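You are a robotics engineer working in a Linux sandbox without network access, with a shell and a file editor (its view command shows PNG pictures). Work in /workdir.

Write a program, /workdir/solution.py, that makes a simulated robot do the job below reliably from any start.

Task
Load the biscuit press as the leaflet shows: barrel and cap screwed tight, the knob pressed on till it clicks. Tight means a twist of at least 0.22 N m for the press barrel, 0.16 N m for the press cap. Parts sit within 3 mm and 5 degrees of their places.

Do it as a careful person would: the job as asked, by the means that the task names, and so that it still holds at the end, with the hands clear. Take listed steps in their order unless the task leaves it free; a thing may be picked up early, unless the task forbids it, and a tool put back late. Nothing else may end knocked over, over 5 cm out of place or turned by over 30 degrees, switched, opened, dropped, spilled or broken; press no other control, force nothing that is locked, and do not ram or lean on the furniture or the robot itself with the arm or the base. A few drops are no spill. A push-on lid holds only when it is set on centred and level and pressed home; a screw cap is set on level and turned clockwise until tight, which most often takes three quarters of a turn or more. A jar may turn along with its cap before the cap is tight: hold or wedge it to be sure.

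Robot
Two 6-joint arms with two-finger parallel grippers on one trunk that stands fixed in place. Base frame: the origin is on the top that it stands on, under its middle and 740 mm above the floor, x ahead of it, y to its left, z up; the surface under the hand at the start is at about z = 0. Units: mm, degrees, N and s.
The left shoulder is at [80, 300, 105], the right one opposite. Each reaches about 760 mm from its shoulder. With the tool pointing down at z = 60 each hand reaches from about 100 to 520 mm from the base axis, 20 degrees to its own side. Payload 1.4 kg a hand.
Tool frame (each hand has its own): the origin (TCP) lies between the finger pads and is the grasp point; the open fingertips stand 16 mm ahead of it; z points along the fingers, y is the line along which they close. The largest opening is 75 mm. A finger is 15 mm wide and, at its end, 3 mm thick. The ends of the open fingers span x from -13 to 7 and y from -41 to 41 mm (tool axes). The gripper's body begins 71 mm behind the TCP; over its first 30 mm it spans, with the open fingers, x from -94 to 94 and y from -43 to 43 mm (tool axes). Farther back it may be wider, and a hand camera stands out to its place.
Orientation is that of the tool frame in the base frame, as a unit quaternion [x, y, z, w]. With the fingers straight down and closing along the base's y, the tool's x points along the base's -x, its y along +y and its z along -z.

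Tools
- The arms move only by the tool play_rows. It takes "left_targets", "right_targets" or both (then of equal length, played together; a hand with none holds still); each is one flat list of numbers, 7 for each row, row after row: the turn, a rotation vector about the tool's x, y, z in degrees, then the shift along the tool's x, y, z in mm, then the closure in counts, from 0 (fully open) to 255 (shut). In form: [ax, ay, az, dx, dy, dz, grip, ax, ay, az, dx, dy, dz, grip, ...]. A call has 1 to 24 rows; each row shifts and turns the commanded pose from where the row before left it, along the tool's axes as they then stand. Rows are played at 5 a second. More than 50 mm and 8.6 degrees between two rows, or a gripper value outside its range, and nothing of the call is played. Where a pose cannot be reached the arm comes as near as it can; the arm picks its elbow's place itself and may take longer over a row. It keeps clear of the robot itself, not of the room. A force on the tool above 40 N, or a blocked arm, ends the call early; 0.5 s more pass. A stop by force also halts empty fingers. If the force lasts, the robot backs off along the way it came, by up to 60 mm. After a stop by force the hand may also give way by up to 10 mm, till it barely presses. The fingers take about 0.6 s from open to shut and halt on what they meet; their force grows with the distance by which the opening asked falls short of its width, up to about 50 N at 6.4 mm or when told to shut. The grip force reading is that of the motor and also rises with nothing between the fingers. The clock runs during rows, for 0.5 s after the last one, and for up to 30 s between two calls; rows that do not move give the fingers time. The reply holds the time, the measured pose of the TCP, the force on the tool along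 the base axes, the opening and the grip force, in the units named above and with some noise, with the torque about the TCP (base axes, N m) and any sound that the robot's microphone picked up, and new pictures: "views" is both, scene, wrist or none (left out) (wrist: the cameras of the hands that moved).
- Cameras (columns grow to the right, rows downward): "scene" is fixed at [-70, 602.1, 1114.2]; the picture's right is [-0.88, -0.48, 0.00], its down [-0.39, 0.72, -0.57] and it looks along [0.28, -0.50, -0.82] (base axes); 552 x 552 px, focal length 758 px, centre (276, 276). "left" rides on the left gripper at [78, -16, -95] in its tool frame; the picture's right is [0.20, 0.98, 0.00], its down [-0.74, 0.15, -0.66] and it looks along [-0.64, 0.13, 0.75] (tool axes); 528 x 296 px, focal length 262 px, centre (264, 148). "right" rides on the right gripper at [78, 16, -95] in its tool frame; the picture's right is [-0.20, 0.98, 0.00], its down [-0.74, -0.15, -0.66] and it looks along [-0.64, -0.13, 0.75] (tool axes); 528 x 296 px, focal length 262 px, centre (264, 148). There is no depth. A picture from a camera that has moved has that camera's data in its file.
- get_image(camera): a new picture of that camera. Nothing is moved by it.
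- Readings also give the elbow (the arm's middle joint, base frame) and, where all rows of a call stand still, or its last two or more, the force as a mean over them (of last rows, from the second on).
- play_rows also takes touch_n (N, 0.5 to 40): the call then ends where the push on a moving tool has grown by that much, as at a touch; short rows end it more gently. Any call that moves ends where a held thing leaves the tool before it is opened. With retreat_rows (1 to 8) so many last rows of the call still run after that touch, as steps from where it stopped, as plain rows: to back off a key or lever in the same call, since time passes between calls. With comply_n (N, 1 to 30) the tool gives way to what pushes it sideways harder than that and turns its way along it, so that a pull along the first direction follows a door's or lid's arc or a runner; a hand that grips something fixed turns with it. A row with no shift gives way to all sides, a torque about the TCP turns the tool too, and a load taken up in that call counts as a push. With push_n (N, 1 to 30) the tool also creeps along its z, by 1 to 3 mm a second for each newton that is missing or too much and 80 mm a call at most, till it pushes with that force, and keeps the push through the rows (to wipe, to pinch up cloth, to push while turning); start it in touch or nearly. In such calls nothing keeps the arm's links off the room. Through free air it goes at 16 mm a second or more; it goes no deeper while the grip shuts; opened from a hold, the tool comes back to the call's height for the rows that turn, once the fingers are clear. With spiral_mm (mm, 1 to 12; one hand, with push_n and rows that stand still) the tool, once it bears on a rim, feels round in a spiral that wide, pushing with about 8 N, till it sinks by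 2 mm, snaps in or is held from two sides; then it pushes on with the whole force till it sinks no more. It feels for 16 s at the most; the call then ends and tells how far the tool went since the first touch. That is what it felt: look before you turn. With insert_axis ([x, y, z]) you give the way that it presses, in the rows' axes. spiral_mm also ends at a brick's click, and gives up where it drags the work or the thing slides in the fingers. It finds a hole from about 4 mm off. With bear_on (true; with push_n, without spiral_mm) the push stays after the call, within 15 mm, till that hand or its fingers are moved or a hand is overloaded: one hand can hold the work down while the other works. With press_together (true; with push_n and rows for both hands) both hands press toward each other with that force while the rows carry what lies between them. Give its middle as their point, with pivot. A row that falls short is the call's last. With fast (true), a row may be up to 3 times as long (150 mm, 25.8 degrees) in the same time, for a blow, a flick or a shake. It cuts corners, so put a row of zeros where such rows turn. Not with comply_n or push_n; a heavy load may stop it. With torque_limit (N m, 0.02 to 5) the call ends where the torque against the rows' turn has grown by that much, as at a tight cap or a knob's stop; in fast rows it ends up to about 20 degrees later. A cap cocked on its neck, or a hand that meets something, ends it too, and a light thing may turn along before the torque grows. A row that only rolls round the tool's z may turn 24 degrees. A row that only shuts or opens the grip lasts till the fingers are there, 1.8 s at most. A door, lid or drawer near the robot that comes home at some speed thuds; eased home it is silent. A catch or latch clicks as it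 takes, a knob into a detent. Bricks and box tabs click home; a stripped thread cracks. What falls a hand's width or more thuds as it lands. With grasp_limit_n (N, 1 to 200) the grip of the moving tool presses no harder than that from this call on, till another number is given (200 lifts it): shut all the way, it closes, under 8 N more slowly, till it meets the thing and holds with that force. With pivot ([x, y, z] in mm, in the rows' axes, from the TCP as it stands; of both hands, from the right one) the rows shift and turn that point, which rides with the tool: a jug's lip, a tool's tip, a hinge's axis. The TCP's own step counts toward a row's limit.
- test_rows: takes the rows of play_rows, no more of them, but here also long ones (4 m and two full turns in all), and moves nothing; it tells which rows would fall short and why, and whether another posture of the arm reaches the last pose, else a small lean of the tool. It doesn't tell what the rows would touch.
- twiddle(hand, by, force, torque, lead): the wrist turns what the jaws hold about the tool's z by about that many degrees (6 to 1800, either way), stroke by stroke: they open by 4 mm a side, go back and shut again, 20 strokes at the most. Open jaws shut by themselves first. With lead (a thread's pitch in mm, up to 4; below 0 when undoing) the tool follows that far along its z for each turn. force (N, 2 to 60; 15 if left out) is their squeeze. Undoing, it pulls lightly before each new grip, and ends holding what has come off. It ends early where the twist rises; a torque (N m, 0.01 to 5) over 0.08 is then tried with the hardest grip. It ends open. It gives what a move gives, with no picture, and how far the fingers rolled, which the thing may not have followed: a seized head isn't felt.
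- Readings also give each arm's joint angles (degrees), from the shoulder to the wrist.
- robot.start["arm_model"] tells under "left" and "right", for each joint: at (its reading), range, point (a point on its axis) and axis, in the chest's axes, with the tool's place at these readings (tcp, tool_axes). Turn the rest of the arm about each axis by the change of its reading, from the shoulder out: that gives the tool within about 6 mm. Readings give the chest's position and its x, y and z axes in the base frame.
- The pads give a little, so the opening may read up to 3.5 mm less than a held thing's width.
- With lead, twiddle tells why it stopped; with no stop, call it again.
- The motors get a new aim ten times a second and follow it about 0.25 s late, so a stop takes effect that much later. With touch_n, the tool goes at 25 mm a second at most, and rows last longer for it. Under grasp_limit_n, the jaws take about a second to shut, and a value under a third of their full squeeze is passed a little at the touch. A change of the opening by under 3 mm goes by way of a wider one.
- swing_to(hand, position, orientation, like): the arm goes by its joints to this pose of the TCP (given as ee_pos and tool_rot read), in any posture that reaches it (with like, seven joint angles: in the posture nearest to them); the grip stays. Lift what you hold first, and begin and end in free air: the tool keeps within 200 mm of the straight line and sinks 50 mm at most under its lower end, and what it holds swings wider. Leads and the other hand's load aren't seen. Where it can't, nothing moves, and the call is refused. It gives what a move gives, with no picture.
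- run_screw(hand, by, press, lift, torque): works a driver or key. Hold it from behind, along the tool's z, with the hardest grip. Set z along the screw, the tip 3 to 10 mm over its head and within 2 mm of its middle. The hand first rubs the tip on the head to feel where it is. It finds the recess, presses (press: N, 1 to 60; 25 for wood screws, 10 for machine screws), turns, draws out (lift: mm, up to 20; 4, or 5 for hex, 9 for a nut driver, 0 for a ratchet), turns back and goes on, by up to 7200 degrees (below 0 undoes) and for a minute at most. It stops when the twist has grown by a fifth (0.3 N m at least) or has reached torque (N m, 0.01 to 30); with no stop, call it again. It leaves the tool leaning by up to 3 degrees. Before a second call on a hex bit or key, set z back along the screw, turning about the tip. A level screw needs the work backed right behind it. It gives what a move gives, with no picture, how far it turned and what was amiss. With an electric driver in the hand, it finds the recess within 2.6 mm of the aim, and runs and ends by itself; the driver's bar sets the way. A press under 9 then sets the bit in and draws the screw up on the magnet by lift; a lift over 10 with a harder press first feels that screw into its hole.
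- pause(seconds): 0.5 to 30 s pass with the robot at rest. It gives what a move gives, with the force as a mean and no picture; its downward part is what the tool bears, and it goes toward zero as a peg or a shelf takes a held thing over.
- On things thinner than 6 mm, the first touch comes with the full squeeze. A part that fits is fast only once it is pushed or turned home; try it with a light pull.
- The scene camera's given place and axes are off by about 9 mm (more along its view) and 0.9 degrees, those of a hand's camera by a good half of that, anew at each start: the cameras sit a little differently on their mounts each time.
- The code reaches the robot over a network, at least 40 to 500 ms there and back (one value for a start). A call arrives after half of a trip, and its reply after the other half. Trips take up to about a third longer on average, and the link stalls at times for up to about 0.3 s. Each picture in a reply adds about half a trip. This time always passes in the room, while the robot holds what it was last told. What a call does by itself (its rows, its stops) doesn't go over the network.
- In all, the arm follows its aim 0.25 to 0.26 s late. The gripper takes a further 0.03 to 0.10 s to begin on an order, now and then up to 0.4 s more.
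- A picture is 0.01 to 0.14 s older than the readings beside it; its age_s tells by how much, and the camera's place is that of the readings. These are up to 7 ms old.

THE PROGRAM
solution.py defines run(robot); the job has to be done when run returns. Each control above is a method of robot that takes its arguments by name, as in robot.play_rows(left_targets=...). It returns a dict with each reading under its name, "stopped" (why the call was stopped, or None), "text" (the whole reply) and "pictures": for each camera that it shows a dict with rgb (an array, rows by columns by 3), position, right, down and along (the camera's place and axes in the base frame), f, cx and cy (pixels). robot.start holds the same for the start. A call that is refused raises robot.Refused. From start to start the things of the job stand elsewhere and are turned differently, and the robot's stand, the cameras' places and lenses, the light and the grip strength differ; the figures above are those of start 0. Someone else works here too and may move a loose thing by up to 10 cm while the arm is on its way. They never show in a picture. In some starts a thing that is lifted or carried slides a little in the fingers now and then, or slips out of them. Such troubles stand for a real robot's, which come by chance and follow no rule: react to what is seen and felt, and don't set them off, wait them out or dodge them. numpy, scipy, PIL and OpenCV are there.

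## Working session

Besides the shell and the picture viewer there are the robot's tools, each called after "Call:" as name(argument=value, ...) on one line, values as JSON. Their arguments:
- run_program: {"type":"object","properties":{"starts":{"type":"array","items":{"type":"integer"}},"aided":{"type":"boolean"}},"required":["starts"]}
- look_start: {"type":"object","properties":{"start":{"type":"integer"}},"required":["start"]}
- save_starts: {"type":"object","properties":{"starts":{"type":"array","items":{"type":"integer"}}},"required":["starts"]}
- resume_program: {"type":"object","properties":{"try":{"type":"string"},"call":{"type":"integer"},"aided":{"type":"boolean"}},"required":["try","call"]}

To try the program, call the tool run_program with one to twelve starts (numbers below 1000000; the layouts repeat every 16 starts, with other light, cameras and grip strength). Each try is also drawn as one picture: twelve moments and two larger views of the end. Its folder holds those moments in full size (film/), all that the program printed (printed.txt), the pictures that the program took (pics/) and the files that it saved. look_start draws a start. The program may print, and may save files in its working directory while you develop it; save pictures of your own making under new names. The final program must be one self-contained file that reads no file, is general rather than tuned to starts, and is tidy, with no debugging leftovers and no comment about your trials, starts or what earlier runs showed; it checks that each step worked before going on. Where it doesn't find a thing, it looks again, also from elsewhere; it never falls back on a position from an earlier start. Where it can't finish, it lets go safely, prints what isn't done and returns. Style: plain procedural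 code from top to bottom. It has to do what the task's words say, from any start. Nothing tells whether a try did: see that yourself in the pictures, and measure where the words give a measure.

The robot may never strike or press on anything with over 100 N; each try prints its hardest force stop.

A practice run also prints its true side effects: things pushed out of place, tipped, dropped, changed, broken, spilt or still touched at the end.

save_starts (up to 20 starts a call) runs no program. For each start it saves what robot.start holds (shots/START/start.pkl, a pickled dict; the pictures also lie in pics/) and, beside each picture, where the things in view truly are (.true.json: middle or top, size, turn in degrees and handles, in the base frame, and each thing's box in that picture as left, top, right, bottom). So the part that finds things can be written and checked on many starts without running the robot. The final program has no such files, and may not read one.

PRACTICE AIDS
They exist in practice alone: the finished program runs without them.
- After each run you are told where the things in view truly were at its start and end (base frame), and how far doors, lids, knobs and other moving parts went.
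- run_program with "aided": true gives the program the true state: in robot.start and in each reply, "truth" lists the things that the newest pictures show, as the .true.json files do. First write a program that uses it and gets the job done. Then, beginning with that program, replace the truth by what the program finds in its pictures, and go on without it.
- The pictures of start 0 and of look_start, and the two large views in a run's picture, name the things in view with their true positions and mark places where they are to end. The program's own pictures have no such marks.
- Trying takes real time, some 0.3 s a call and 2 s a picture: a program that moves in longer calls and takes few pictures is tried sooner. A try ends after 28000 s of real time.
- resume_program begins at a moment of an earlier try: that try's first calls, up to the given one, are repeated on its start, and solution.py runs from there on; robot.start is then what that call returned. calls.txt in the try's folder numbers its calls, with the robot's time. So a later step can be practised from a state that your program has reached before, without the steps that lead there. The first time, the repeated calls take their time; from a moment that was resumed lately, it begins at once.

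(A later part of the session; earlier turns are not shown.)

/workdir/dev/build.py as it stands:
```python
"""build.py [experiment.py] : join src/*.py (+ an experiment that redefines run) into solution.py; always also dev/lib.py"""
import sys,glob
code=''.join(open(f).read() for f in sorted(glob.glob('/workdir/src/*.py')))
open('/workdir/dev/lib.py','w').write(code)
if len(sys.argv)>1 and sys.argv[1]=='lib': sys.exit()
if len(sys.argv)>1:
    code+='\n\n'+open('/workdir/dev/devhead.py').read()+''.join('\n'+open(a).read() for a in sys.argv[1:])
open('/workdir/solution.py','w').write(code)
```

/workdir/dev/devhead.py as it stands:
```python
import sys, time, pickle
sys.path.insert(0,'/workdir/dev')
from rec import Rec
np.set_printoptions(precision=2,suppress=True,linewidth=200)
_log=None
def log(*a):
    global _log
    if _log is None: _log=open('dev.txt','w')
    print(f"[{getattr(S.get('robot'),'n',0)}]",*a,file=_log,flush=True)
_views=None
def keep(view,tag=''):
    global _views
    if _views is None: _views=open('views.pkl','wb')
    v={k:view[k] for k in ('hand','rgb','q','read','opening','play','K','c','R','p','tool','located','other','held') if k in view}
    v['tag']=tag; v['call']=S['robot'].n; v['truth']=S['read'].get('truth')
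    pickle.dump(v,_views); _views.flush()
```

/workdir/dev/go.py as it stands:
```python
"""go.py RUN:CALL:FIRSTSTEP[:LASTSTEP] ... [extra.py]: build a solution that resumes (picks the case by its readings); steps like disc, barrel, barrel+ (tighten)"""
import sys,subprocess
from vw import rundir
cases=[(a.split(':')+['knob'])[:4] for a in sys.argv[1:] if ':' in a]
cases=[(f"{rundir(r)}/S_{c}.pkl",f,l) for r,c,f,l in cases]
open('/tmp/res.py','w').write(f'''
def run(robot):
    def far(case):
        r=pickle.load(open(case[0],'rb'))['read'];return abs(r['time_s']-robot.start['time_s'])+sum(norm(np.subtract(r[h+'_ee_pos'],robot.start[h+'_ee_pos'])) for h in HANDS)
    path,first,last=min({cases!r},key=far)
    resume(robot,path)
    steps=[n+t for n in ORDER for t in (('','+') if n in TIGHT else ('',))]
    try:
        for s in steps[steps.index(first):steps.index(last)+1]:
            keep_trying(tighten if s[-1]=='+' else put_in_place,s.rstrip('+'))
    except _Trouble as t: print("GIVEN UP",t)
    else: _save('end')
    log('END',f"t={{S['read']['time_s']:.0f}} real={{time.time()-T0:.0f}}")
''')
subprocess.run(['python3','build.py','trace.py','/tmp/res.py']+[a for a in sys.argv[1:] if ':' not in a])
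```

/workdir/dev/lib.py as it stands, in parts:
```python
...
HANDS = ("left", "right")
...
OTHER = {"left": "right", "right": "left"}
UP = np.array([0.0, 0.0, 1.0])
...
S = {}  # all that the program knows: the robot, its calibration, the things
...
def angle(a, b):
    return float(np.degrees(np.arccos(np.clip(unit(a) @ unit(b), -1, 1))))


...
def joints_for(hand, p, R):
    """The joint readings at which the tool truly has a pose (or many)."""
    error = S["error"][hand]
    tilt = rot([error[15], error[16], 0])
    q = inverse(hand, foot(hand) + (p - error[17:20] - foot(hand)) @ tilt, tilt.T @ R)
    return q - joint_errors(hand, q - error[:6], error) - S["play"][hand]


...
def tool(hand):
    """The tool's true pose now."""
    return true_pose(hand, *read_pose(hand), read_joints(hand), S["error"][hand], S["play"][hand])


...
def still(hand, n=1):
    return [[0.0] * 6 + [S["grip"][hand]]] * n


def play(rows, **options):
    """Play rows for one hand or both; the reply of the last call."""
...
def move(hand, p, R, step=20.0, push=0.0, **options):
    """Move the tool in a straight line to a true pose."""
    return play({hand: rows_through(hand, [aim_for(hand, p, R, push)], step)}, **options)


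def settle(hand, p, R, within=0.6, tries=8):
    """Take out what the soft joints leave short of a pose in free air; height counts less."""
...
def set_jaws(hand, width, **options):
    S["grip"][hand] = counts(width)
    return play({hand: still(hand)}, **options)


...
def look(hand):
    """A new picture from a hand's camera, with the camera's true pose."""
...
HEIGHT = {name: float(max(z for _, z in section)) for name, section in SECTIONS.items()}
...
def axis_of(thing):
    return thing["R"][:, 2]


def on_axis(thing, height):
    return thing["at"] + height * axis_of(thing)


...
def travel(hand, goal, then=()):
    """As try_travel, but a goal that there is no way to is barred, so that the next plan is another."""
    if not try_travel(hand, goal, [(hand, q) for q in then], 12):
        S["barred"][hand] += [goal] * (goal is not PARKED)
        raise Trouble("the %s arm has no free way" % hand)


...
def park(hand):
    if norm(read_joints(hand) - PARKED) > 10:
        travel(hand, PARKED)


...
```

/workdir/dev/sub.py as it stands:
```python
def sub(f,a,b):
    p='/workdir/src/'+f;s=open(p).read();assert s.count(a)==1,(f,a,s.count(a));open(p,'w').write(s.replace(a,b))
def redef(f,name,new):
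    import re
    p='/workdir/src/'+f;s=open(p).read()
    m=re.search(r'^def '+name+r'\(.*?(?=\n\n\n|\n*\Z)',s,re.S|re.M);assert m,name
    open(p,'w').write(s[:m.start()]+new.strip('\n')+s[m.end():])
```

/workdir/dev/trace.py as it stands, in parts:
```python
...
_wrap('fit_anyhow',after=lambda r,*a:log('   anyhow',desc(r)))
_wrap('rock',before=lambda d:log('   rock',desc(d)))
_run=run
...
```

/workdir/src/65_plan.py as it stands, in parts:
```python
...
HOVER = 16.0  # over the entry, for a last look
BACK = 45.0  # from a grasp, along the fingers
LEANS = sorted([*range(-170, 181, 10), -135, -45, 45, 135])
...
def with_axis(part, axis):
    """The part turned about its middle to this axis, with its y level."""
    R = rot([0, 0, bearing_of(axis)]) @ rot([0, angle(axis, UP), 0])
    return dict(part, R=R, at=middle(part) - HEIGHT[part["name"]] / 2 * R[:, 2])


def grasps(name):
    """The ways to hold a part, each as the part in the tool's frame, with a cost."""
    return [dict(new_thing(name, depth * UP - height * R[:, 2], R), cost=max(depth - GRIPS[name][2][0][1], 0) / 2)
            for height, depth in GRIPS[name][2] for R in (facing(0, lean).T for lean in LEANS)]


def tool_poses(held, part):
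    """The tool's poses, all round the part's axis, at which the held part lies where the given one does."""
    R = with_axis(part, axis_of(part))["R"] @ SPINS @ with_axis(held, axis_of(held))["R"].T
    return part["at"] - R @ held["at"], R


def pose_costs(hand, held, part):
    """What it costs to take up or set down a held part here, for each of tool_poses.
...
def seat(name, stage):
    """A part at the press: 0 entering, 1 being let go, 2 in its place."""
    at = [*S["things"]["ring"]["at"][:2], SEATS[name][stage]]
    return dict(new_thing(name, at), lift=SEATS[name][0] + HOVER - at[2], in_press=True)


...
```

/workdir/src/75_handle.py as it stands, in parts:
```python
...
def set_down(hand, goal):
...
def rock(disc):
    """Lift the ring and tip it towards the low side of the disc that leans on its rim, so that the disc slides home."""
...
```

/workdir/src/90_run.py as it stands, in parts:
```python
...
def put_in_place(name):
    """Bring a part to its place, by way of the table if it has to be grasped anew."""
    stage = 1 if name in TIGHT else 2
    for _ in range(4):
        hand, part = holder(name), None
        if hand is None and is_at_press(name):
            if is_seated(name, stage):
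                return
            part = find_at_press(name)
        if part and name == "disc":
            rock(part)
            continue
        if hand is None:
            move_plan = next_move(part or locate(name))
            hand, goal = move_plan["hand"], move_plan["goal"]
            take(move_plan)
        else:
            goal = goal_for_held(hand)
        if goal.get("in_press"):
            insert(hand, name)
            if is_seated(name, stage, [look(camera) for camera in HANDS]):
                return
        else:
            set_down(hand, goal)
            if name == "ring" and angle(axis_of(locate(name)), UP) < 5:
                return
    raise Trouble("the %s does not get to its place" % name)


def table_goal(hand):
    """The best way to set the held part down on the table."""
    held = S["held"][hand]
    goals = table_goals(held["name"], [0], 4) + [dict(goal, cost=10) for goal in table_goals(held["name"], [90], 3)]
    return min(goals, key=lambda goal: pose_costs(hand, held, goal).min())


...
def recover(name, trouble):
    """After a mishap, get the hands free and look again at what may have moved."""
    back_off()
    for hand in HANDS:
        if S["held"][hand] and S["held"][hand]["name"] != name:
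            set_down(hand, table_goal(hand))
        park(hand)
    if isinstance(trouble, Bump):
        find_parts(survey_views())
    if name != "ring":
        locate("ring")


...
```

Call:
resume_program(try="029_start70", call=106, aided=true)

```text
start 70: the program ran to its end; ended at 210 s after 21 calls; force stops 1, the hardest at 40 N; side effects: none; picture: runs/040_start70/film.png
truly, at the start (base frame, mm): press foot ring middle [228.0, 14.0, 15.0], turned -39.0 degrees; star disc middle [233.0, 206.0, 31.0], turned -91.0 degrees; plain dough roll middle [142.0, 215.0, 15.0], turned 155.0 degrees; cocoa dough roll middle [261.0, 118.0, 15.0], turned -139.0 degrees; press plunger middle [158.0, -137.0, 53.0], turned 52.0 degrees; press barrel middle [293.0, -247.0, 55.0], turned 165.0 degrees; press cap middle [372.0, 26.0, 12.0], turned 31.0 degrees; plunger knob middle [324.0, -8.0, 13.0], turned -122.0 degrees; dough board middle [301.0, 205.0, 15.0], turned -91.0 degrees; biscuit press leaflet middle [554.0, 146.0, 133.0], turned -90.0 degrees; press parts board middle [305.0, -140.0, 9.0], turned -90.0 degrees; pipette rack middle [265.0, 530.0, 15.0], turned -90.0 degrees; apple juice pipette middle [198.0, 529.0, 37.0], turned -90.0 degrees; four cup tin middle [265.0, 675.0, 14.0], turned -90.0 degrees; cake feeding leaflet middle [514.0, 725.0, 133.0], turned -90.0 degrees
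truly, at the end (base frame, mm): press foot ring middle [193.0, 35.0, 15.0], turned -50.0 degrees; star disc middle [193.0, 35.0, 17.0], turned -118.0 degrees; plain dough roll middle [142.0, 215.0, 15.0], turned 155.0 degrees; cocoa dough roll middle [261.0, 118.0, 15.0], turned -139.0 degrees; press plunger middle [158.0, -137.0, 53.0], turned 52.0 degrees; press barrel middle [293.0, -247.0, 55.0], turned 165.0 degrees; press cap middle [372.0, 26.0, 12.0], turned 31.0 degrees; plunger knob middle [324.0, -8.0, 13.0], turned -122.0 degrees; dough board middle [301.0, 205.0, 15.0], turned -91.0 degrees; press parts board middle [305.0, -140.0, 9.0], turned -90.0 degrees; biscuit press leaflet middle [554.0, 146.0, 133.0], turned -90.0 degrees
```

```bash
cd /workdir; d=$(ls -d runs/040*); grep -v "every row" $d/dev.txt | cut -c1-190 | sed 's/array//' | head -40
```

```text
[113]    anyhow disc [183.9  37.9  24. ] tilt 16.4@23 fit 0.59
[121] touch (([-3., -1.,  9.]), 17, [194.0, 34.0, 15.0], 0) F [-0.1  1.   1.4] Tz 0.0 w 0.0 [-0.55 -0.96  2.34]
[122] press 5 (([-3., -1.,  9.]), 17, [194.0, 34.0, 15.0], 0) F [ 0.9 -1.7  5. ] Tz -0.01 w 0.0 [-0.56 -0.44  1.77]
[123] press 10 (([-3., -1.,  9.]), 17, [194.0, 34.0, 15.0], 0) F [ 1.1 -0.5  9.7] Tz 0.01 w 0.0 [-1.06 -0.18  1.14]
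[124] press 15 (([-3., -1.,  9.]), 17, [194.0, 34.0, 15.0], 0) F [ 0.   0.  14.9] Tz -0.03 w 0.0 [-1.34 -0.05  0.31]
[125] press 20 (([-3., -1.,  9.]), 16, [194.0, 34.0, 15.0], 0) F [-0.1 -2.  11.2] Tz -0.04 w 0.0 [-1.15  0.37 -0.85]
[126]    robot: stopped in row 1 (left hand): the force on the tool passed its limit at 40 N (the readings are from after the stop); the commanded pose is now the measured one
[126] press 25 (([0., 0., 2.]), 0, [194.0, 34.0, 15.0], 0) F [0.5 0.  0.4] Tz 0.01 w 0.0 [-2.28  4.44 -9.48]
[127] after (14, 25, 0) (([0., 0., 2.]), 0, [193.0, 35.0, 15.0], 0)
```

```bash
cd /workdir/dev; python3 - <<'E'
from sub import *
redef('75_handle.py','rock','''
def press_in(disc):
    """With the shut fingertips, press on the high side of a disc that is caught on the ring's rim, till it drops in."""
    options = [(pose_costs(hand, held, seat("disc", 1)), hand, held) for hand, held in product(HANDS, grasps("disc"))]
    costs, hand, held = min(options, key=lambda option: option[0].min())
    R = tool_poses(held, seat("disc", 1))[1][np.argmin(costs)]
    p = on_axis(disc, HEIGHT["disc"]) - 13 * with_axis(disc, axis_of(disc))["R"][:, 0] - FINGERTIP * R[:, 2]
    park(OTHER[hand])
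    set_jaws(hand, 0)
    travel(hand, joints_for(hand, p + 40 * UP, R))
    look(hand)
    move(hand, p + 12 * UP, R, 8)
    settle(hand, p + 12 * UP, R)
    for push in (0, 8, 14, 17, 20, 23, 26):
        move(hand, p, R, 4, push)
        play({hand: still(hand, 8)})
        if tool(hand)[0][2] < p[2] - 4:
            break
    move(hand, p + 40 * UP, R, 10)
''')
sub('90_run.py','''        if part and name == "disc":
            rock(part)''','''        if part and name == "disc" and angle(axis_of(part), UP) > 8:
            press_in(part)''')
sub('65_plan.py','BACK = 45.0','FINGERTIP = 16.0  # ahead of the TCP\nBACK = 45.0')
sub('90_run.py','''        if S["held"][hand] and S["held"][hand]["name"] != name:
            set_down(hand, table_goal(hand))
''','')
E
sed -i "s/_wrap('rock',before=lambda d:log('   rock',desc(d)))/_wrap('press_in',before=lambda d:log('   press in',desc(d)))/" trace.py
python3 go.py 029_start70:106:disc:disc
```

```text
(no output)
```

Call:
resume_program(try="029_start70", call=106, aided=true)

```text
start 70: the program ran to its end; ended at 239 s after 42 calls; force stops 1, the hardest at 40 N; side effects: none; picture: runs/041_start70/film.png
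truly, at the start (base frame, mm): press foot ring middle [228.0, 14.0, 15.0], turned -39.0 degrees; star disc middle [233.0, 206.0, 31.0], turned -91.0 degrees; plain dough roll middle [142.0, 215.0, 15.0], turned 155.0 degrees; cocoa dough roll middle [261.0, 118.0, 15.0], turned -139.0 degrees; press plunger middle [158.0, -137.0, 53.0], turned 52.0 degrees; press barrel middle [293.0, -247.0, 55.0], turned 165.0 degrees; press cap middle [372.0, 26.0, 12.0], turned 31.0 degrees; plunger knob middle [324.0, -8.0, 13.0], turned -122.0 degrees; dough board middle [301.0, 205.0, 15.0], turned -91.0 degrees; biscuit press leaflet middle [554.0, 146.0, 133.0], turned -90.0 degrees; press parts board middle [305.0, -140.0, 9.0], turned -90.0 degrees; pipette rack middle [265.0, 530.0, 15.0], turned -90.0 degrees; apple juice pipette middle [198.0, 529.0, 37.0], turned -90.0 degrees; four cup tin middle [265.0, 675.0, 14.0], turned -90.0 degrees; cake feeding leaflet middle [514.0, 725.0, 133.0], turned -90.0 degrees
truly, at the end (base frame, mm): press foot ring middle [194.0, 34.0, 15.0], turned -50.0 degrees; star disc middle [192.0, 34.0, 17.0], turned -116.0 degrees; plain dough roll middle [142.0, 215.0, 15.0], turned 155.0 degrees; cocoa dough roll middle [261.0, 118.0, 15.0], turned -139.0 degrees; press plunger middle [158.0, -137.0, 53.0], turned 52.0 degrees; press barrel middle [293.0, -247.0, 55.0], turned 165.0 degrees; press cap middle [372.0, 26.0, 12.0], turned 31.0 degrees; plunger knob middle [324.0, -8.0, 13.0], turned -122.0 degrees; press parts board middle [305.0, -140.0, 9.0], turned -90.0 degrees; dough board middle [301.0, 205.0, 15.0], turned -91.0 degrees; biscuit press leaflet middle [554.0, 146.0, 133.0], turned -90.0 degrees
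```

```bash
cd /workdir; d=$(ls -d runs/041*); grep -v "every row" $d/dev.txt | cut -c1-150 | head -20; cd dev; python3 build.py trace.py
```

```text
[106] ===== put disc t=175 real=0
[113]    again ['0l', '1l'] ring fit 0.69 d [-0.1  0.1 -0.1]
[113]    seated ['0l', '1l'] disc inf disc [187.2  39.6  23.7] tilt 0.6@130 fit 0.40 ring [187.8  39.3   0.2]
[120]    again ['2l', '3l'] ring fit 0.69 d [ 0.  -0.  -0.1]
[120]    seated ['2l', '3l'] disc inf disc [187.   39.4  23.3] tilt 0.5@92 fit 0.39 ring [187.8  39.3   0.1]
[127]    anyhow disc [184.3  38.1  23.1] tilt 15.9@23 fit 0.62
[127]    press in disc [184.3  38.1  23.1] tilt 15.9@23 fit 0.62
[140]    robot: stopped in row 8 (left hand): the force on the tool passed its limit at 40 N (the readings are from after the stop); the commanded pos
[148]    again ['7l', '8l'] ring fit 0.72 d [-0.1 -0.  -0. ]
[148]    seated ['7l', '8l'] disc 0.10 disc [186.3  38.7  16.2] tilt 0.3@28 fit 0.49 ring [187.7  39.2   0.1]
[148] ===== end t=239 real=43
[148] END t=239 real=43
```

Call:
run_program(starts=[71,72,73,74,75,76,77,78,79,80,82,84], aided=true)

```text
start 71: the program ran to its end; ended at 1331 s after 696 calls; force stops 0; side effects: none; picture: runs/042_start71/film.png
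truly, at the start (base frame, mm): press foot ring middle [280.0, 19.0, 15.0], turned 151.0 degrees; star disc middle [281.0, 180.0, 31.0], turned -80.0 degrees; plain dough roll middle [491.0, 162.0, 21.0], turned 88.0 degrees; cocoa dough roll middle [382.0, 39.0, 15.0], turned 168.0 degrees; press plunger middle [306.0, -191.0, 71.0], turned -42.0 degrees; press barrel middle [442.0, 10.0, 26.0], turned -21.0 degrees; press cap middle [215.0, -187.0, 12.0], turned -31.0 degrees; plunger knob middle [357.0, -86.0, 31.0], turned -180.0 degrees; dough board middle [348.0, 192.0, 15.0], turned -80.0 degrees; press parts board middle [355.0, -147.0, 9.0], turned -89.0 degrees; apple juice pipette middle [380.0, 530.0, 37.0], turned -90.0 degrees; grape juice pipette middle [336.0, 529.0, 37.0], turned -90.0 degrees; pipette rack middle [315.0, 530.0, 15.0], turned -90.0 degrees; biscuit press leaflet middle [610.0, 30.0, 133.0], turned -90.0 degrees; four cup tin middle [315.0, 675.0, 14.0], turned -90.0 degrees
truly, at the end (base frame, mm): press foot ring middle [195.0, 55.0, 15.0], turned 16.0 degrees; star disc middle [195.0, 55.0, 17.0], turned -131.0 degrees; plain dough roll middle [491.0, 161.0, 21.0], turned 89.0 degrees; cocoa dough roll middle [382.0, 39.0, 15.0], turned 168.0 degrees; press plunger middle [306.0, -191.0, 71.0], turned -42.0 degrees; press barrel middle [195.0, 55.0, 73.0], turned -5.0 degrees; press cap middle [215.0, -187.0, 12.0], turned -31.0 degrees; plunger knob middle [357.0, -86.0, 31.0], turned -180.0 degrees; apple juice pipette middle [248.0, 529.0, 37.0], turned -90.0 degrees; grape juice pipette middle [292.0, 531.0, 37.0], turned -90.0 degrees; grape juice pipette middle [336.0, 529.0, 37.0], turned -90.0 degrees; apple juice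 pipette middle [380.0, 530.0, 37.0], turned -90.0 degrees; pipette rack middle [315.0, 530.0, 15.0], turned -90.0 degrees; dough board middle [348.0, 192.0, 15.0], turned -80.0 degrees; press parts board middle [355.0, -147.0, 9.0], turned -89.0 degrees; four cup tin middle [315.0, 675.0, 14.0], turned -90.0 degrees
Trying again, for the plain roll is nowhere to be seen
Trying again, for the plain roll is nowhere to be seen
Trying again, for the plain roll is nowhere to be seen
Trying again, for the plain roll is nowhere to be seen
Given up, for the plain roll could not be fitted. Not done: plain roll, cocoa roll, plunger, cap, knob.

start 72: the program ran to its end; ended at 1465 s after 839 calls; force stops 0; side effects: none; picture: runs/042_start72/film.png
truly, at the start (base frame, mm): press foot ring middle [315.0, -121.0, 15.0], turned 92.0 degrees; star disc middle [295.0, 88.0, 31.0], turned -100.0 degrees; plain dough roll middle [360.0, 76.0, 33.0], turned -83.0 degrees; cocoa dough roll middle [462.0, -145.0, 15.0], turned -15.0 degrees; press plunger middle [442.0, -391.0, 53.0], turned -8.0 degrees; press barrel middle [305.0, -430.0, 26.0], turned 170.0 degrees; press cap middle [259.0, -222.0, 25.0], turned -104.0 degrees; plunger knob middle [371.0, -11.0, 16.0], turned 39.0 degrees; press parts board middle [360.0, -287.0, 9.0], turned -100.0 degrees; apple juice pipette middle [380.0, 430.0, 37.0], turned -90.0 degrees; grape juice pipette middle [336.0, 429.0, 37.0], turned -90.0 degrees; pipette rack middle [315.0, 430.0, 15.0], turned -90.0 degrees; dough board middle [362.0, 75.0, 15.0], turned -100.0 degrees; four cup tin middle [315.0, 575.0, 14.0], turned -90.0 degrees; biscuit press leaflet middle [612.0, -22.0, 133.0], turned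 -90.0 degrees; cake feeding leaflet middle [564.0, 625.0, 133.0], turned -90.0 degrees
truly, at the end (base frame, mm): press foot ring middle [197.0, -53.0, 15.0], turned 137.0 degrees; star disc middle [199.0, -53.0, 17.0], turned -172.0 degrees; plain dough roll middle [360.0, 76.0, 33.0], turned -83.0 degrees; cocoa dough roll middle [462.0, -145.0, 15.0], turned -15.0 degrees; press plunger middle [442.0, -391.0, 53.0], turned -8.0 degrees; press barrel middle [197.0, -53.0, 73.0], turned 144.0 degrees; press cap middle [259.0, -222.0, 25.0], turned -104.0 degrees; plunger knob middle [371.0, -11.0, 16.0], turned 39.0 degrees; grape juice pipette middle [336.0, 429.0, 37.0], turned -90.0 degrees; pipette rack middle [315.0, 430.0, 15.0], turned -90.0 degrees; press parts board middle [360.0, -287.0, 9.0], turned -100.0 degrees; four cup tin middle [315.0, 575.0, 14.0], turned -90.0 degrees; dough board middle [362.0, 75.0, 15.0], turned -100.0 degrees
Trying again, for the ring is not where it was
Trying again, for the plain roll is nowhere to be seen
Trying again, for the plain roll is nowhere to be seen
Trying again, for the plain roll is nowhere to be seen
Trying again, for the plain roll is nowhere to be seen
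Given up, for the plain roll could not be fitted. Not done: plain roll, cocoa roll, plunger, cap, knob.

start 73: the program ran to its end; ended at 898 s after 529 calls; force stops 0; side effects: none; picture: runs/042_start73/film.png
truly, at the start (base frame, mm): press foot ring middle [334.0, 67.0, 15.0], turned -80.0 degrees; star disc middle [286.0, 238.0, 31.0], turned -94.0 degrees; plain dough roll middle [389.0, -78.0, 15.0], turned -153.0 degrees; cocoa dough roll middle [429.0, -146.0, 33.0], turned 146.0 degrees; press plunger middle [228.0, 74.0, 53.0], turned -62.0 degrees; press barrel middle [255.0, -36.0, 55.0], turned -76.0 degrees; press cap middle [454.0, -242.0, 22.0], turned -153.0 degrees; plunger knob middle [473.0, 141.0, 16.0], turned 80.0 degrees; dough board middle [354.0, 234.0, 15.0], turned -94.0 degrees; press parts board middle [362.0, -177.0, 9.0], turned -75.0 degrees; pipette rack middle [315.0, 530.0, 15.0], turned -90.0 degrees; biscuit press leaflet middle [619.0, 24.0, 133.0], turned -87.0 degrees
truly, at the end (base frame, mm): press foot ring middle [154.0, -59.0, 15.0], turned -157.0 degrees; press plunger middle [154.0, -59.0, 130.0], turned -74.0 degrees; press cap middle [154.0, -59.0, 128.0], turned -24.0 degrees; plunger knob middle [154.0, -59.0, 182.0], turned 51.0 degrees; dough board middle [354.0, 234.0, 15.0], turned -94.0 degrees; press parts board middle [362.0, -177.0, 9.0], turned -75.0 degrees
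The press is loaded.

start 74: the program ran to its end; ended at 1270 s after 665 calls; force stops 0; side effects: none; picture: runs/042_start74/film.png
truly, at the start (base frame, mm): press foot ring middle [329.0, 139.0, 15.0], turned -25.0 degrees; star disc middle [300.0, 332.0, 31.0], turned -84.0 degrees; plain dough roll middle [462.0, 205.0, 15.0], turned 92.0 degrees; cocoa dough roll middle [208.0, 65.0, 15.0], turned -138.0 degrees; press plunger middle [266.0, -112.0, 71.0], turned 177.0 degrees; press barrel middle [447.0, -218.0, 26.0], turned 176.0 degrees; press cap middle [331.0, -33.0, 30.0], turned 38.0 degrees; plunger knob middle [460.0, 344.0, 31.0], turned -145.0 degrees; dough board middle [368.0, 339.0, 15.0], turned -84.0 degrees; press parts board middle [371.0, -62.0, 9.0], turned -98.0 degrees; biscuit press leaflet middle [621.0, 122.0, 133.0], turned -89.0 degrees; apple juice pipette middle [380.0, 630.0, 37.0], turned -90.0 degrees; pipette rack middle [315.0, 630.0, 15.0], turned -90.0 degrees; apple juice pipette middle [248.0, 629.0, 37.0], turned -90.0 degrees
truly, at the end (base frame, mm): press foot ring middle [171.0, -71.0, 15.0], turned -91.0 degrees; plain dough roll middle [171.0, -69.0, 33.0], turned 24.0 degrees; cocoa dough roll middle [172.0, -72.0, 63.0], turned -93.0 degrees; press plunger middle [161.0, -118.0, 15.0], turned 62.0 degrees; press barrel middle [171.0, -71.0, 73.0], turned -46.0 degrees; press cap middle [331.0, -33.0, 30.0], turned 38.0 degrees; plunger knob middle [460.0, 344.0, 31.0], turned -145.0 degrees; dough board middle [368.0, 339.0, 15.0], turned -84.0 degrees; apple juice pipette middle [248.0, 629.0, 37.0], turned -90.0 degrees; grape juice pipette middle [292.0, 631.0, 37.0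], turned -90.0 degrees; grape juice pipette middle [336.0, 629.0, 37.0], turned -90.0 degrees; apple juice pipette middle [380.0, 630.0, 37.0], turned -90.0 degrees; pipette rack middle [315.0, 630.0, 15.0], turned -90.0 degrees; press parts board middle [371.0, -62.0, 9.0], turned -98.0 degrees
Trying again, for the disc slipped out of the fingers
Trying again, for the cocoa roll slipped out of the fingers
Trying again, for the cocoa roll slipped out of the fingers
Trying again, for the plunger is nowhere to be seen
Trying again, for the left arm has no free way
Trying again, for the left arm has no free way
Trying again, for the plunger is nowhere to be seen
Given up, for the plunger could not be fitted. Not done: plunger, cap, knob.

start 75: the program ran to its end; ended at 830 s after 492 calls; force stops 0; side effects: none; picture: runs/042_start75/film.png
truly, at the start (base frame, mm): press foot ring middle [428.0, 74.0, 15.0], turned 176.0 degrees; star disc middle [287.0, 250.0, 31.0], turned -90.0 degrees; plain dough roll middle [349.0, 354.0, 15.0], turned -114.0 degrees; cocoa dough roll middle [208.0, 166.0, 15.0], turned 160.0 degrees; press barrel middle [391.0, -69.0, 73.0], turned -161.0 degrees; press cap middle [312.0, 53.0, 12.0], turned 46.0 degrees; plunger knob middle [304.0, 134.0, 13.0], turned -68.0 degrees; dough board middle [355.0, 250.0, 15.0], turned -90.0 degrees; press parts board middle [358.0, -103.0, 9.0], turned -71.0 degrees; apple juice pipette middle [380.0, 580.0, 37.0], turned -90.0 degrees; grape juice pipette middle [336.0, 579.0, 37.0], turned -90.0 degrees; biscuit press leaflet middle [619.0, 80.0, 133.0], turned -93.0 degrees; pipette rack middle [315.0, 580.0, 15.0], turned -90.0 degrees; four cup tin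 middle [315.0, 725.0, 14.0], turned -90.0 degrees
truly, at the end (base frame, mm): press foot ring middle [189.0, 61.0, 15.0], turned 105.0 degrees; plain dough roll middle [188.0, 61.0, 33.0], turned 126.0 degrees; cocoa dough roll middle [190.0, 59.0, 63.0], turned 164.0 degrees; press plunger middle [189.0, 62.0, 130.0], turned 18.0 degrees; press barrel middle [189.0, 61.0, 73.0], turned -169.0 degrees; press cap middle [189.0, 61.0, 128.0], turned 19.0 degrees; plunger knob middle [189.0, 62.0, 182.0], turned -94.0 degrees; dough board middle [355.0, 250.0, 15.0], turned -90.0 degrees; apple juice pipette middle [248.0, 579.0, 37.0], turned -90.0 degrees; grape juice pipette middle [292.0, 581.0, 37.0], turned -90.0 degrees; grape juice pipette middle [336.0, 579.0, 37.0], turned -90.0 degrees; apple juice pipette middle [380.0, 580.0, 37.0], turned -90.0 degrees; pipette rack middle [315.0, 580.0, 15.0], turned -90.0 degrees; press parts board middle [358.0, -103.0, 9.0], turned -71.0 degrees
The press is loaded.

start 76: the program ran to its end; ended at 965 s after 529 calls; force stops 0; side effects: none; picture: runs/042_start76/film.png
truly, at the start (base frame, mm): press foot ring middle [315.0, 47.0, 15.0], turned 80.0 degrees; star disc middle [247.0, 236.0, 31.0], turned -79.0 degrees; plain dough roll middle [452.0, 289.0, 21.0], turned -99.0 degrees; cocoa dough roll middle [417.0, -127.0, 33.0], turned 39.0 degrees; press plunger middle [160.0, -75.0, 53.0], turned -51.0 degrees; press barrel middle [179.0, 28.0, 55.0], turned -92.0 degrees; press cap middle [382.0, -226.0, 22.0], turned -175.0 degrees; dough board middle [313.0, 249.0, 15.0], turned -79.0 degrees; press parts board middle [322.0, -129.0, 9.0], turned -96.0 degrees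; biscuit press leaflet middle [570.0, 83.0, 133.0], turned -92.0 degrees; apple juice pipette middle [330.0, 580.0, 37.0], turned -90.0 degrees; grape juice pipette middle [286.0, 579.0, 37.0], turned -90.0 degrees; pipette rack middle [265.0, 580.0, 15.0], turned -90.0 degrees; grape juice pipette middle [242.0, 581.0, 37.0], turned -90.0 degrees; apple juice pipette middle [198.0, 579.0, 37.0], turned -90.0 degrees
truly, at the end (base frame, mm): press foot ring middle [294.0, 61.0, 15.0], turned -24.0 degrees; plain dough roll middle [293.0, 61.0, 33.0], turned -69.0 degrees; cocoa dough roll middle [296.0, 62.0, 63.0], turned 10.0 degrees; press plunger middle [294.0, 62.0, 130.0], turned -48.0 degrees; press barrel middle [294.0, 61.0, 73.0], turned -175.0 degrees; press cap middle [294.0, 61.0, 128.0], turned -54.0 degrees; plunger knob middle [294.0, 62.0, 182.0], turned -148.0 degrees; dough board middle [313.0, 249.0, 15.0], turned -79.0 degrees; grape juice pipette middle [242.0, 581.0, 37.0], turned -90.0 degrees; grape juice pipette middle [286.0, 579.0, 37.0], turned -90.0 degrees; apple juice pipette middle [198.0, 579.0, 37.0], turned -90.0 degrees; apple juice pipette middle [330.0, 580.0, 37.0], turned -90.0 degrees; pipette rack middle [265.0, 580.0, 15.0], turned -90.0 degrees; press parts board middle [322.0, -129.0, 9.0], turned -96.0 degrees
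The press is loaded.

start 77: the program ran to its end; ended at 788 s after 435 calls; force stops 0; side effects: none; picture: runs/042_start77/film.png
truly, at the start (base frame, mm): press foot ring middle [414.0, 84.0, 15.0], turned 92.0 degrees; star disc middle [285.0, 275.0, 31.0], turned -87.0 degrees; plain dough roll middle [218.0, 127.0, 15.0], turned 69.0 degrees; cocoa dough roll middle [481.0, 3.0, 15.0], turned -133.0 degrees; press plunger middle [191.0, 4.0, 53.0], turned 54.0 degrees; press barrel middle [194.0, -71.0, 55.0], turned 170.0 degrees; press cap middle [381.0, -197.0, 12.0], turned -62.0 degrees; plunger knob middle [378.0, 318.0, 31.0], turned 145.0 degrees; dough board middle [353.0, 278.0, 15.0], turned -87.0 degrees; press parts board middle [355.0, -90.0, 9.0], turned -90.0 degrees; apple juice pipette middle [380.0, 580.0, 37.0], turned -90.0 degrees; biscuit press leaflet middle [610.0, 80.0, 133.0], turned -90.0 degrees; pipette rack middle [315.0, 580.0, 15.0], turned -90.0 degrees; four cup tin middle [315.0, 725.0, 14.0], turned -90.0 degrees
truly, at the end (base frame, mm): press foot ring middle [140.0, 84.0, 15.0], turned -26.0 degrees; plain dough roll middle [140.0, 84.0, 33.0], turned 32.0 degrees; cocoa dough roll middle [140.0, 84.0, 63.0], turned -95.0 degrees; press plunger middle [290.0, 131.0, 53.0], turned 57.0 degrees; press barrel middle [140.0, 84.0, 73.0], turned 102.0 degrees; plunger knob middle [378.0, 318.0, 31.0], turned 145.0 degrees; dough board middle [353.0, 278.0, 15.0], turned -87.0 degrees; apple juice pipette middle [248.0, 579.0, 37.0], turned -90.0 degrees; grape juice pipette middle [292.0, 581.0, 37.0], turned -90.0 degrees; grape juice pipette middle [336.0, 579.0, 37.0], turned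 -90.0 degrees; apple juice pipette middle [380.0, 580.0, 37.0], turned -90.0 degrees; pipette rack middle [315.0, 580.0, 15.0], turned -90.0 degrees; press parts board middle [355.0, -90.0, 9.0], turned -90.0 degrees
Trying again, for the ring is not where it was
Trying again, for the ring is not where it was
Trying again, for the ring is not where it was
Trying again, for the ring is not where it was
Given up, for the plunger could not be fitted. Not done: plunger, cap, knob.

start 78: the program ran to its end; ended at 1153 s after 603 calls; force stops 0; side effects: none; picture: runs/042_start78/film.png
truly, at the start (base frame, mm): press foot ring middle [184.0, -11.0, 15.0], turned -83.0 degrees; star disc middle [249.0, 201.0, 31.0], turned -59.0 degrees; plain dough roll middle [378.0, -41.0, 15.0], turned 125.0 degrees; cocoa dough roll middle [153.0, 79.0, 15.0], turned -174.0 degrees; press plunger middle [138.0, -104.0, 53.0], turned 2.0 degrees; press barrel middle [338.0, -247.0, 55.0], turned 152.0 degrees; press cap middle [194.0, -192.0, 24.0], turned -7.0 degrees; plunger knob middle [220.0, 320.0, 13.0], turned 144.0 degrees; dough board middle [307.0, 236.0, 15.0], turned -59.0 degrees; press parts board middle [305.0, -140.0, 9.0], turned -90.0 degrees; biscuit press leaflet middle [583.0, 124.0, 133.0], turned -90.0 degrees; apple juice pipette middle [330.0, 530.0, 37.0], turned -90.0 degrees; grape juice pipette middle [286.0, 529.0, 37.0], turned -90.0 degrees; pipette rack middle [265.0, 530.0, 15.0], turned -90.0 degrees; four cup tin middle [265.0, 675.0, 14.0], turned -90.0 degrees; cake feeding leaflet middle [514.0, 725.0, 133.0], turned -90.0 degrees
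truly, at the end (base frame, mm): press foot ring middle [281.0, 66.0, 15.0], turned -66.0 degrees; star disc middle [279.0, 65.0, 17.0], turned -77.0 degrees; plain dough roll middle [279.0, 66.0, 33.0], turned 156.0 degrees; cocoa dough roll middle [283.0, 65.0, 63.0], turned 175.0 degrees; press plunger middle [280.0, 66.0, 130.0], turned 24.0 degrees; press barrel middle [281.0, 66.0, 73.0], turned 129.0 degrees; press cap middle [281.0, 66.0, 128.0], turned 77.0 degrees; plunger knob middle [280.0, 66.0, 182.0], turned 2.0 degrees; grape juice pipette middle [242.0, 531.0, 37.0], turned -90.0 degrees; grape juice pipette middle [286.0, 529.0, 37.0], turned -90.0 degrees; apple juice pipette middle [198.0, 529.0, 37.0], turned -90.0 degrees; apple juice pipette middle [330.0, 530.0, 37.0], turned -90.0 degrees; dough board middle [307.0, 236.0, 15.0], turned -59.0 degrees; pipette rack middle [265.0, 530.0, 15.0], turned -90.0 degrees; press parts board middle [305.0, -140.0, 9.0], turned -90.0 degrees; four cup tin middle [265.0, 675.0, 14.0], turned -90.0 degrees
Trying again, for the ring is not where it was
The press is loaded.

start 79: the program ran to its end; ended at 1049 s after 575 calls; force stops 0; side effects: none; picture: runs/042_start79/film.png
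truly, at the start (base frame, mm): press foot ring middle [307.0, 73.0, 15.0], turned 94.0 degrees; star disc middle [187.0, 250.0, 31.0], turned -90.0 degrees; plain dough roll middle [356.0, 351.0, 15.0], turned 134.0 degrees; cocoa dough roll middle [100.0, -27.0, 15.0], turned 123.0 degrees; press plunger middle [214.0, -162.0, 71.0], turned 30.0 degrees; press barrel middle [361.0, -129.0, 73.0], turned -54.0 degrees; press cap middle [123.0, 65.0, 12.0], turned 119.0 degrees; plunger knob middle [193.0, 110.0, 13.0], turned -160.0 degrees; dough board middle [255.0, 250.0, 15.0], turned -90.0 degrees; press parts board middle [256.0, -129.0, 9.0], turned -88.0 degrees; biscuit press leaflet middle [519.0, 19.0, 133.0], turned -88.0 degrees; pipette rack middle [215.0, 580.0, 15.0], turned -90.0 degrees; grape juice pipette middle [192.0, 581.0, 37.0], turned -90.0 degrees; apple juice pipette middle [148.0, 579.0, 37.0], turned -90.0 degrees
truly, at the end (base frame, mm): press foot ring middle [281.0, 49.0, 15.0], turned -61.0 degrees; star disc middle [281.0, 49.0, 17.0], turned 18.0 degrees; plain dough roll middle [283.0, 50.0, 33.0], turned 0.0 degrees; cocoa dough roll middle [281.0, 51.0, 63.0], turned -29.0 degrees; press plunger middle [281.0, 48.0, 130.0], turned 21.0 degrees; press barrel middle [281.0, 49.0, 73.0], turned 174.0 degrees; press cap middle [281.0, 49.0, 128.0], turned 15.0 degrees; plunger knob middle [281.0, 48.0, 182.0], turned -66.0 degrees; dough board middle [255.0, 250.0, 15.0], turned -90.0 degrees; grape juice pipette middle [236.0, 579.0, 37.0], turned -90.0 degrees; apple juice pipette middle [280.0, 580.0, 37.0], turned -90.0 degrees; grape juice pipette middle [192.0, 581.0, 37.0], turned -90.0 degrees; apple juice pipette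 middle [148.0, 579.0, 37.0], turned -90.0 degrees; pipette rack middle [215.0, 580.0, 15.0], turned -90.0 degrees; press parts board middle [256.0, -129.0, 9.0], turned -88.0 degrees; biscuit press leaflet middle [519.0, 19.0, 133.0], turned -88.0 degrees
Trying again, for the cap is not where it was
The press is loaded.

start 80: the program ran to its end; ended at 1001 s after 582 calls; force stops 0; side effects: none; picture: runs/042_start80/film.png
truly, at the start (base frame, mm): press foot ring middle [340.0, 52.0, 15.0], turned -86.0 degrees; star disc middle [307.0, 194.0, 31.0], turned -90.0 degrees; plain dough roll middle [377.0, 298.0, 15.0], turned -104.0 degrees; cocoa dough roll middle [223.0, 49.0, 15.0], turned 54.0 degrees; press plunger middle [397.0, -160.0, 71.0], turned 151.0 degrees; press barrel middle [245.0, -30.0, 55.0], turned 64.0 degrees; press cap middle [266.0, -245.0, 25.0], turned 173.0 degrees; plunger knob middle [285.0, 279.0, 13.0], turned 89.0 degrees; dough board middle [375.0, 194.0, 15.0], turned -90.0 degrees; press parts board middle [359.0, -174.0, 9.0], turned -76.0 degrees; apple juice pipette middle [380.0, 530.0, 37.0], turned -90.0 degrees; grape juice pipette middle [336.0, 529.0, 37.0], turned -90.0 degrees; grape juice pipette middle [292.0, 531.0, 37.0], turned -90.0 degrees; pipette rack middle [315.0, 530.0, 15.0], turned -90.0 degrees; biscuit press leaflet middle [622.0, 22.0, 133.0], turned -91.0 degrees; four cup tin middle [315.0, 675.0, 14.0], turned -90.0 degrees
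truly, at the end (base frame, mm): press foot ring middle [143.0, -63.0, 15.0], turned -142.0 degrees; plain dough roll middle [142.0, -64.0, 33.0], turned -144.0 degrees; cocoa dough roll middle [143.0, -63.0, 63.0], turned 20.0 degrees; press plunger middle [144.0, -63.0, 130.0], turned -172.0 degrees; press barrel middle [143.0, -63.0, 73.0], turned 51.0 degrees; press cap middle [143.0, -63.0, 128.0], turned 63.0 degrees; plunger knob middle [144.0, -63.0, 182.0], turned 91.0 degrees; apple juice pipette middle [248.0, 529.0, 37.0], turned -90.0 degrees; grape juice pipette middle [292.0, 531.0, 37.0], turned -90.0 degrees; grape juice pipette middle [336.0, 529.0, 37.0], turned -90.0 degrees; apple juice pipette middle [380.0, 530.0, 37.0], turned -90.0 degrees; pipette rack middle [315.0, 530.0, 15.0], turned -90.0 degrees; dough board middle [375.0, 194.0, 15.0], turned -90.0 degrees; press parts board middle [359.0, -174.0, 9.0], turned -76.0 degrees; four cup tin middle [315.0, 675.0, 14.0], turned -90.0 degrees
Trying again, for the disc slipped out of the fingers
Trying again, for the disc slipped out of the fingers
The press is loaded.

start 82: the program ran to its end; ended at 1698 s after 994 calls; force stops 0; side effects: none; picture: runs/042_start82/film.png
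truly, at the start (base frame, mm): press foot ring middle [136.0, 69.0, 15.0], turned 2.0 degrees; star disc middle [182.0, 219.0, 31.0], turned -96.0 degrees; plain dough roll middle [245.0, 320.0, 21.0], turned 174.0 degrees; cocoa dough roll middle [114.0, 192.0, 15.0], turned 104.0 degrees; press plunger middle [374.0, 62.0, 53.0], turned -176.0 degrees; press barrel middle [196.0, -146.0, 73.0], turned -161.0 degrees; press cap middle [90.0, -103.0, 12.0], turned 160.0 degrees; plunger knob middle [350.0, -84.0, 13.0], turned -47.0 degrees; press parts board middle [265.0, -176.0, 9.0], turned -87.0 degrees; dough board middle [250.0, 212.0, 15.0], turned -96.0 degrees; biscuit press leaflet middle [519.0, 30.0, 133.0], turned -92.0 degrees; grape juice pipette middle [236.0, 529.0, 37.0], turned -90.0 degrees; pipette rack middle [215.0, 530.0, 15.0], turned -90.0 degrees; grape juice pipette middle [192.0, 531.0, 37.0], turned -90.0 degrees; four cup tin middle [215.0, 675.0, 14.0], turned -90.0 degrees; cake feeding leaflet middle [464.0, 725.0, 133.0], turned -90.0 degrees
truly, at the end (base frame, mm): press foot ring middle [247.0, 64.0, 15.0], turned 50.0 degrees; star disc middle [247.0, 64.0, 17.0], turned -123.0 degrees; plain dough roll middle [246.0, 63.0, 33.0], turned -107.0 degrees; cocoa dough roll middle [246.0, 64.0, 63.0], turned -66.0 degrees; press plunger middle [247.0, 63.0, 130.0], turned 144.0 degrees; press barrel middle [247.0, 64.0, 73.0], turned -126.0 degrees; press cap middle [247.0, 64.0, 128.0], turned -142.0 degrees; plunger knob middle [247.0, 63.0, 182.0], turned -73.0 degrees; dough board middle [266.0, 251.0, 15.0], turned -104.0 degrees; grape juice pipette middle [236.0, 529.0, 37.0], turned -90.0 degrees; apple juice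 pipette middle [280.0, 530.0, 37.0], turned -90.0 degrees; grape juice pipette middle [192.0, 531.0, 37.0], turned -90.0 degrees; pipette rack middle [215.0, 530.0, 15.0], turned -90.0 degrees; press parts board middle [265.0, -176.0, 9.0], turned -87.0 degrees; four cup tin middle [215.0, 675.0, 14.0], turned -90.0 degrees; biscuit press leaflet middle [519.0, 30.0, 133.0], turned -92.0 degrees
Trying again, for the ring is not where it was
Trying again, for the plain roll is nowhere to be seen
Trying again, for the plain roll is nowhere to be seen
Trying again, for the plain roll is nowhere to be seen
The press is loaded.

start 84: the program ran to its end; ended at 939 s after 589 calls; force stops 0; side effects: none; picture: runs/042_start84/film.png
truly, at the start (base frame, mm): press foot ring middle [364.0, -15.0, 15.0], turned -78.0 degrees; star disc middle [280.0, 138.0, 31.0], turned -79.0 degrees; plain dough roll middle [492.0, 101.0, 21.0], turned 78.0 degrees; cocoa dough roll middle [456.0, -92.0, 15.0], turned 109.0 degrees; press plunger middle [207.0, -151.0, 53.0], turned -128.0 degrees; press barrel middle [386.0, -295.0, 55.0], turned 106.0 degrees; press cap middle [312.0, -132.0, 30.0], turned 78.0 degrees; plunger knob middle [264.0, -49.0, 13.0], turned 42.0 degrees; press parts board middle [355.0, -190.0, 9.0], turned -90.0 degrees; dough board middle [347.0, 151.0, 15.0], turned -79.0 degrees; apple juice pipette middle [380.0, 480.0, 37.0], turned -90.0 degrees; grape juice pipette middle [336.0, 479.0, 37.0], turned -90.0 degrees; pipette rack middle [315.0, 480.0, 15.0], turned -90.0 degrees; four cup tin middle [315.0, 625.0, 14.0], turned -90.0 degrees; biscuit press leaflet middle [615.0, -4.0, 133.0], turned -89.0 degrees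; cake feeding leaflet middle [564.0, 675.0, 133.0], turned -90.0 degrees
truly, at the end (base frame, mm): press foot ring middle [185.0, 68.0, 15.0], turned -108.0 degrees; plain dough roll middle [185.0, 67.0, 33.0], turned -176.0 degrees; cocoa dough roll middle [186.0, 69.0, 63.0], turned 88.0 degrees; press plunger middle [185.0, 67.0, 130.0], turned -154.0 degrees; press barrel middle [185.0, 68.0, 73.0], turned 119.0 degrees; press cap middle [185.0, 68.0, 128.0], turned 49.0 degrees; plunger knob middle [185.0, 67.0, 182.0], turned 88.0 degrees; grape juice pipette middle [336.0, 479.0, 37.0], turned -90.0 degrees; apple juice pipette middle [380.0, 480.0, 37.0], turned -90.0 degrees; pipette rack middle [315.0, 480.0, 15.0], turned -90.0 degrees; press parts board middle [355.0, -190.0, 9.0], turned -90.0 degrees; dough board middle [347.0, 151.0, 15.0], turned -79.0 degrees; four cup tin middle [315.0, 625.0, 14.0], turned -90.0 degrees
Trying again, for the cap does not go in
The press is loaded.
```

```bash
cd /workdir; for s in 71 72 82; do echo "== $s"; grep -v "every row" runs/042_start$s/dev.txt | sed 's/np.float64//g' | grep -E "^\[[0-9]+\]   (first|second|plain|cocoa|disc|stand)|best_fits.*plain" | cut -c1-150 | head -14; done
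```

```text
== 71
[30]   first board [ 351.8 -143.1    0. ] tilt 0.0@142 fit 0.67
[30]   second board [341.6 197.5   0. ] tilt 0.0@-106 fit 0.76
[30]   disc [274.4 184.5  29.9] tilt 0.0@29 fit 0.51
[30]   cocoa roll [377.2  43.8   0.1] tilt 0.1@150 fit 0.63
[30]   stand [274.4 184.5  18. ] tilt 0.0@0 fit 0.00
[340]   best_fits ['52l', '53r', '54l', '55r'] plain roll [395.  164.1  18. ] tilt 0.0@133 fit 0.08 | next [(90, (0.06)), (0, (0.06))]
[457]   best_fits ['86l', '87r', '88l', '89r'] plain roll [396.3 164.3  18. ] tilt 0.0@92 fit 0.08 | next [(90, (0.08)), (0, (0.07))]
[574]   best_fits ['120l', '121r', '122l', '123r'] plain roll [ 387.2 -101.6   38.7] tilt 90.0@1 fit 0.10 | next [(90, (0.08)), (0, (0.08))]
[692]   best_fits ['154l', '155r', '156l', '157r'] plain roll [393.6 164.1  18. ] tilt 0.0@113 fit 0.08 | next [(90, (0.07)), (0, (0.07))]
== 72
[30]   first board [364.8  75.3  -0. ] tilt 0.0@150 fit 0.78
[30]   second board [ 360.9 -287.2   -0. ] tilt 0.0@61 fit 0.67
[30]   disc [298.4  88.1  29.7] tilt 0.0@89 fit 0.65
[30]   cocoa roll [ 464.3 -145.8    0. ] tilt 0.1@175 fit 0.63
[30]   plain roll [363.1  75.7  18. ] tilt 0.1@146 fit 0.54
[30]   stand [298.4  88.1  18. ] tilt 0.0@0 fit 0.00
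[265]   best_fits ['64l', '65l'] plain roll [363.2  75.7  18. ] tilt 0.0@-123 fit 0.28 | next [(90, (0.09)), (90, (0.09))]
[265]   best_fits ['64l', '65l'] plain roll [363.2  75.8  18. ] tilt 0.0@-114 fit 0.28 | next [(90, (0.08)), (90, (0.08))]
[272]   best_fits ['66l', '67l'] plain roll [363.3  75.8  18. ] tilt 0.0@-138 fit 0.21 | next [(90, (0.1)), (90, (0.08))]
[324]   best_fits ['64l', '65l', '66l', '67l'] plain roll [363.3  75.8  18. ] tilt 0.0@-158 fit 0.30 | next [(90, (0.1)), (90, (0.09))]
[333]   best_fits ['84l', '85l'] plain roll [363.3  75.8  18. ] tilt 0.0@-138 fit 0.22 | next [(90, (0.08)), (90, (0.08))]
[385]   best_fits ['64l', '65l', '66l', '67l'] plain roll [363.3  75.8  18. ] tilt 0.1@-126 fit 0.26 | next [(90, (0.09)), (90, (0.07))]
[394]   best_fits ['102l', '103l'] plain roll [363.3  75.7  18. ] tilt 0.0@148 fit 0.16 | next [(90, (0.05)), (90, (0.05))]
[414]   best_fits ['106l', '107l'] plain roll [363.3  75.7  18.1] tilt 0.0@-170 fit 0.25 | next [(90, (0.13)), (90, (0.09))]
== 82
[30]   first board [ 254.7 -171.5   -0. ] tilt 0.0@110 fit 0.73
[30]   second board [226.4 216.8  -0. ] tilt 0.0@127 fit 0.76
[30]   disc [158.6 221.4  29.9] tilt 0.0@12 fit 0.68
[30]   cocoa roll [ 91.3 192.1   0. ] tilt 0.0@-31 fit 0.57
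[30]   plain roll [216.7 309.1  20.7] tilt 90.0@87 fit 0.58
[30]   stand [158.6 221.4  18. ] tilt 0.0@0 fit 0.00
[288]   best_fits ['57l', '58l'] plain roll [220.6 327.   20.7] tilt 90.0@80 fit 0.20 | next [(90, (0.12)), (90, (0.08))]
[288]   best_fits ['57l', '58l'] plain roll [219.6 339.3  20.7] tilt 90.0@61 fit 0.06 | next [(90, (0.06)), (0, (0.05))]
[340]   best_fits ['57l', '58l', '59l', '60r'] plain roll [220.5 327.2  20.7] tilt 89.9@80 fit 0.32 | next [(0, (0.23)), (90, (0.15))]
[349]   best_fits ['75l', '76l'] plain roll [220.3 327.2  20.7] tilt 90.0@79 fit 0.21 | next [(0, (0.14)), (90, (0.09))]
[401]   best_fits ['57l', '58l', '59l', '60r'] plain roll [220.4 327.2  20.7] tilt 90.0@79 fit 0.26 | next [(0, (0.15)), (90, (0.12))]
[410]   best_fits ['93l', '94l'] plain roll [220.7 327.1  20.7] tilt 90.0@81 fit 0.18 | next [(0, (0.12)), (90, (0.1))]
[426]   best_fits ['97l', '98l'] plain roll [220.5 327.   20.7] tilt 90.0@80 fit 0.19 | next [(90, (0.11)), (0, (0.06))]
[426]   best_fits ['97l', '98l'] plain roll [225.7 344.6  20.6] tilt 90.0@92 fit 0.07 | next [(90, (0.05)), (0, (0.03))]
```

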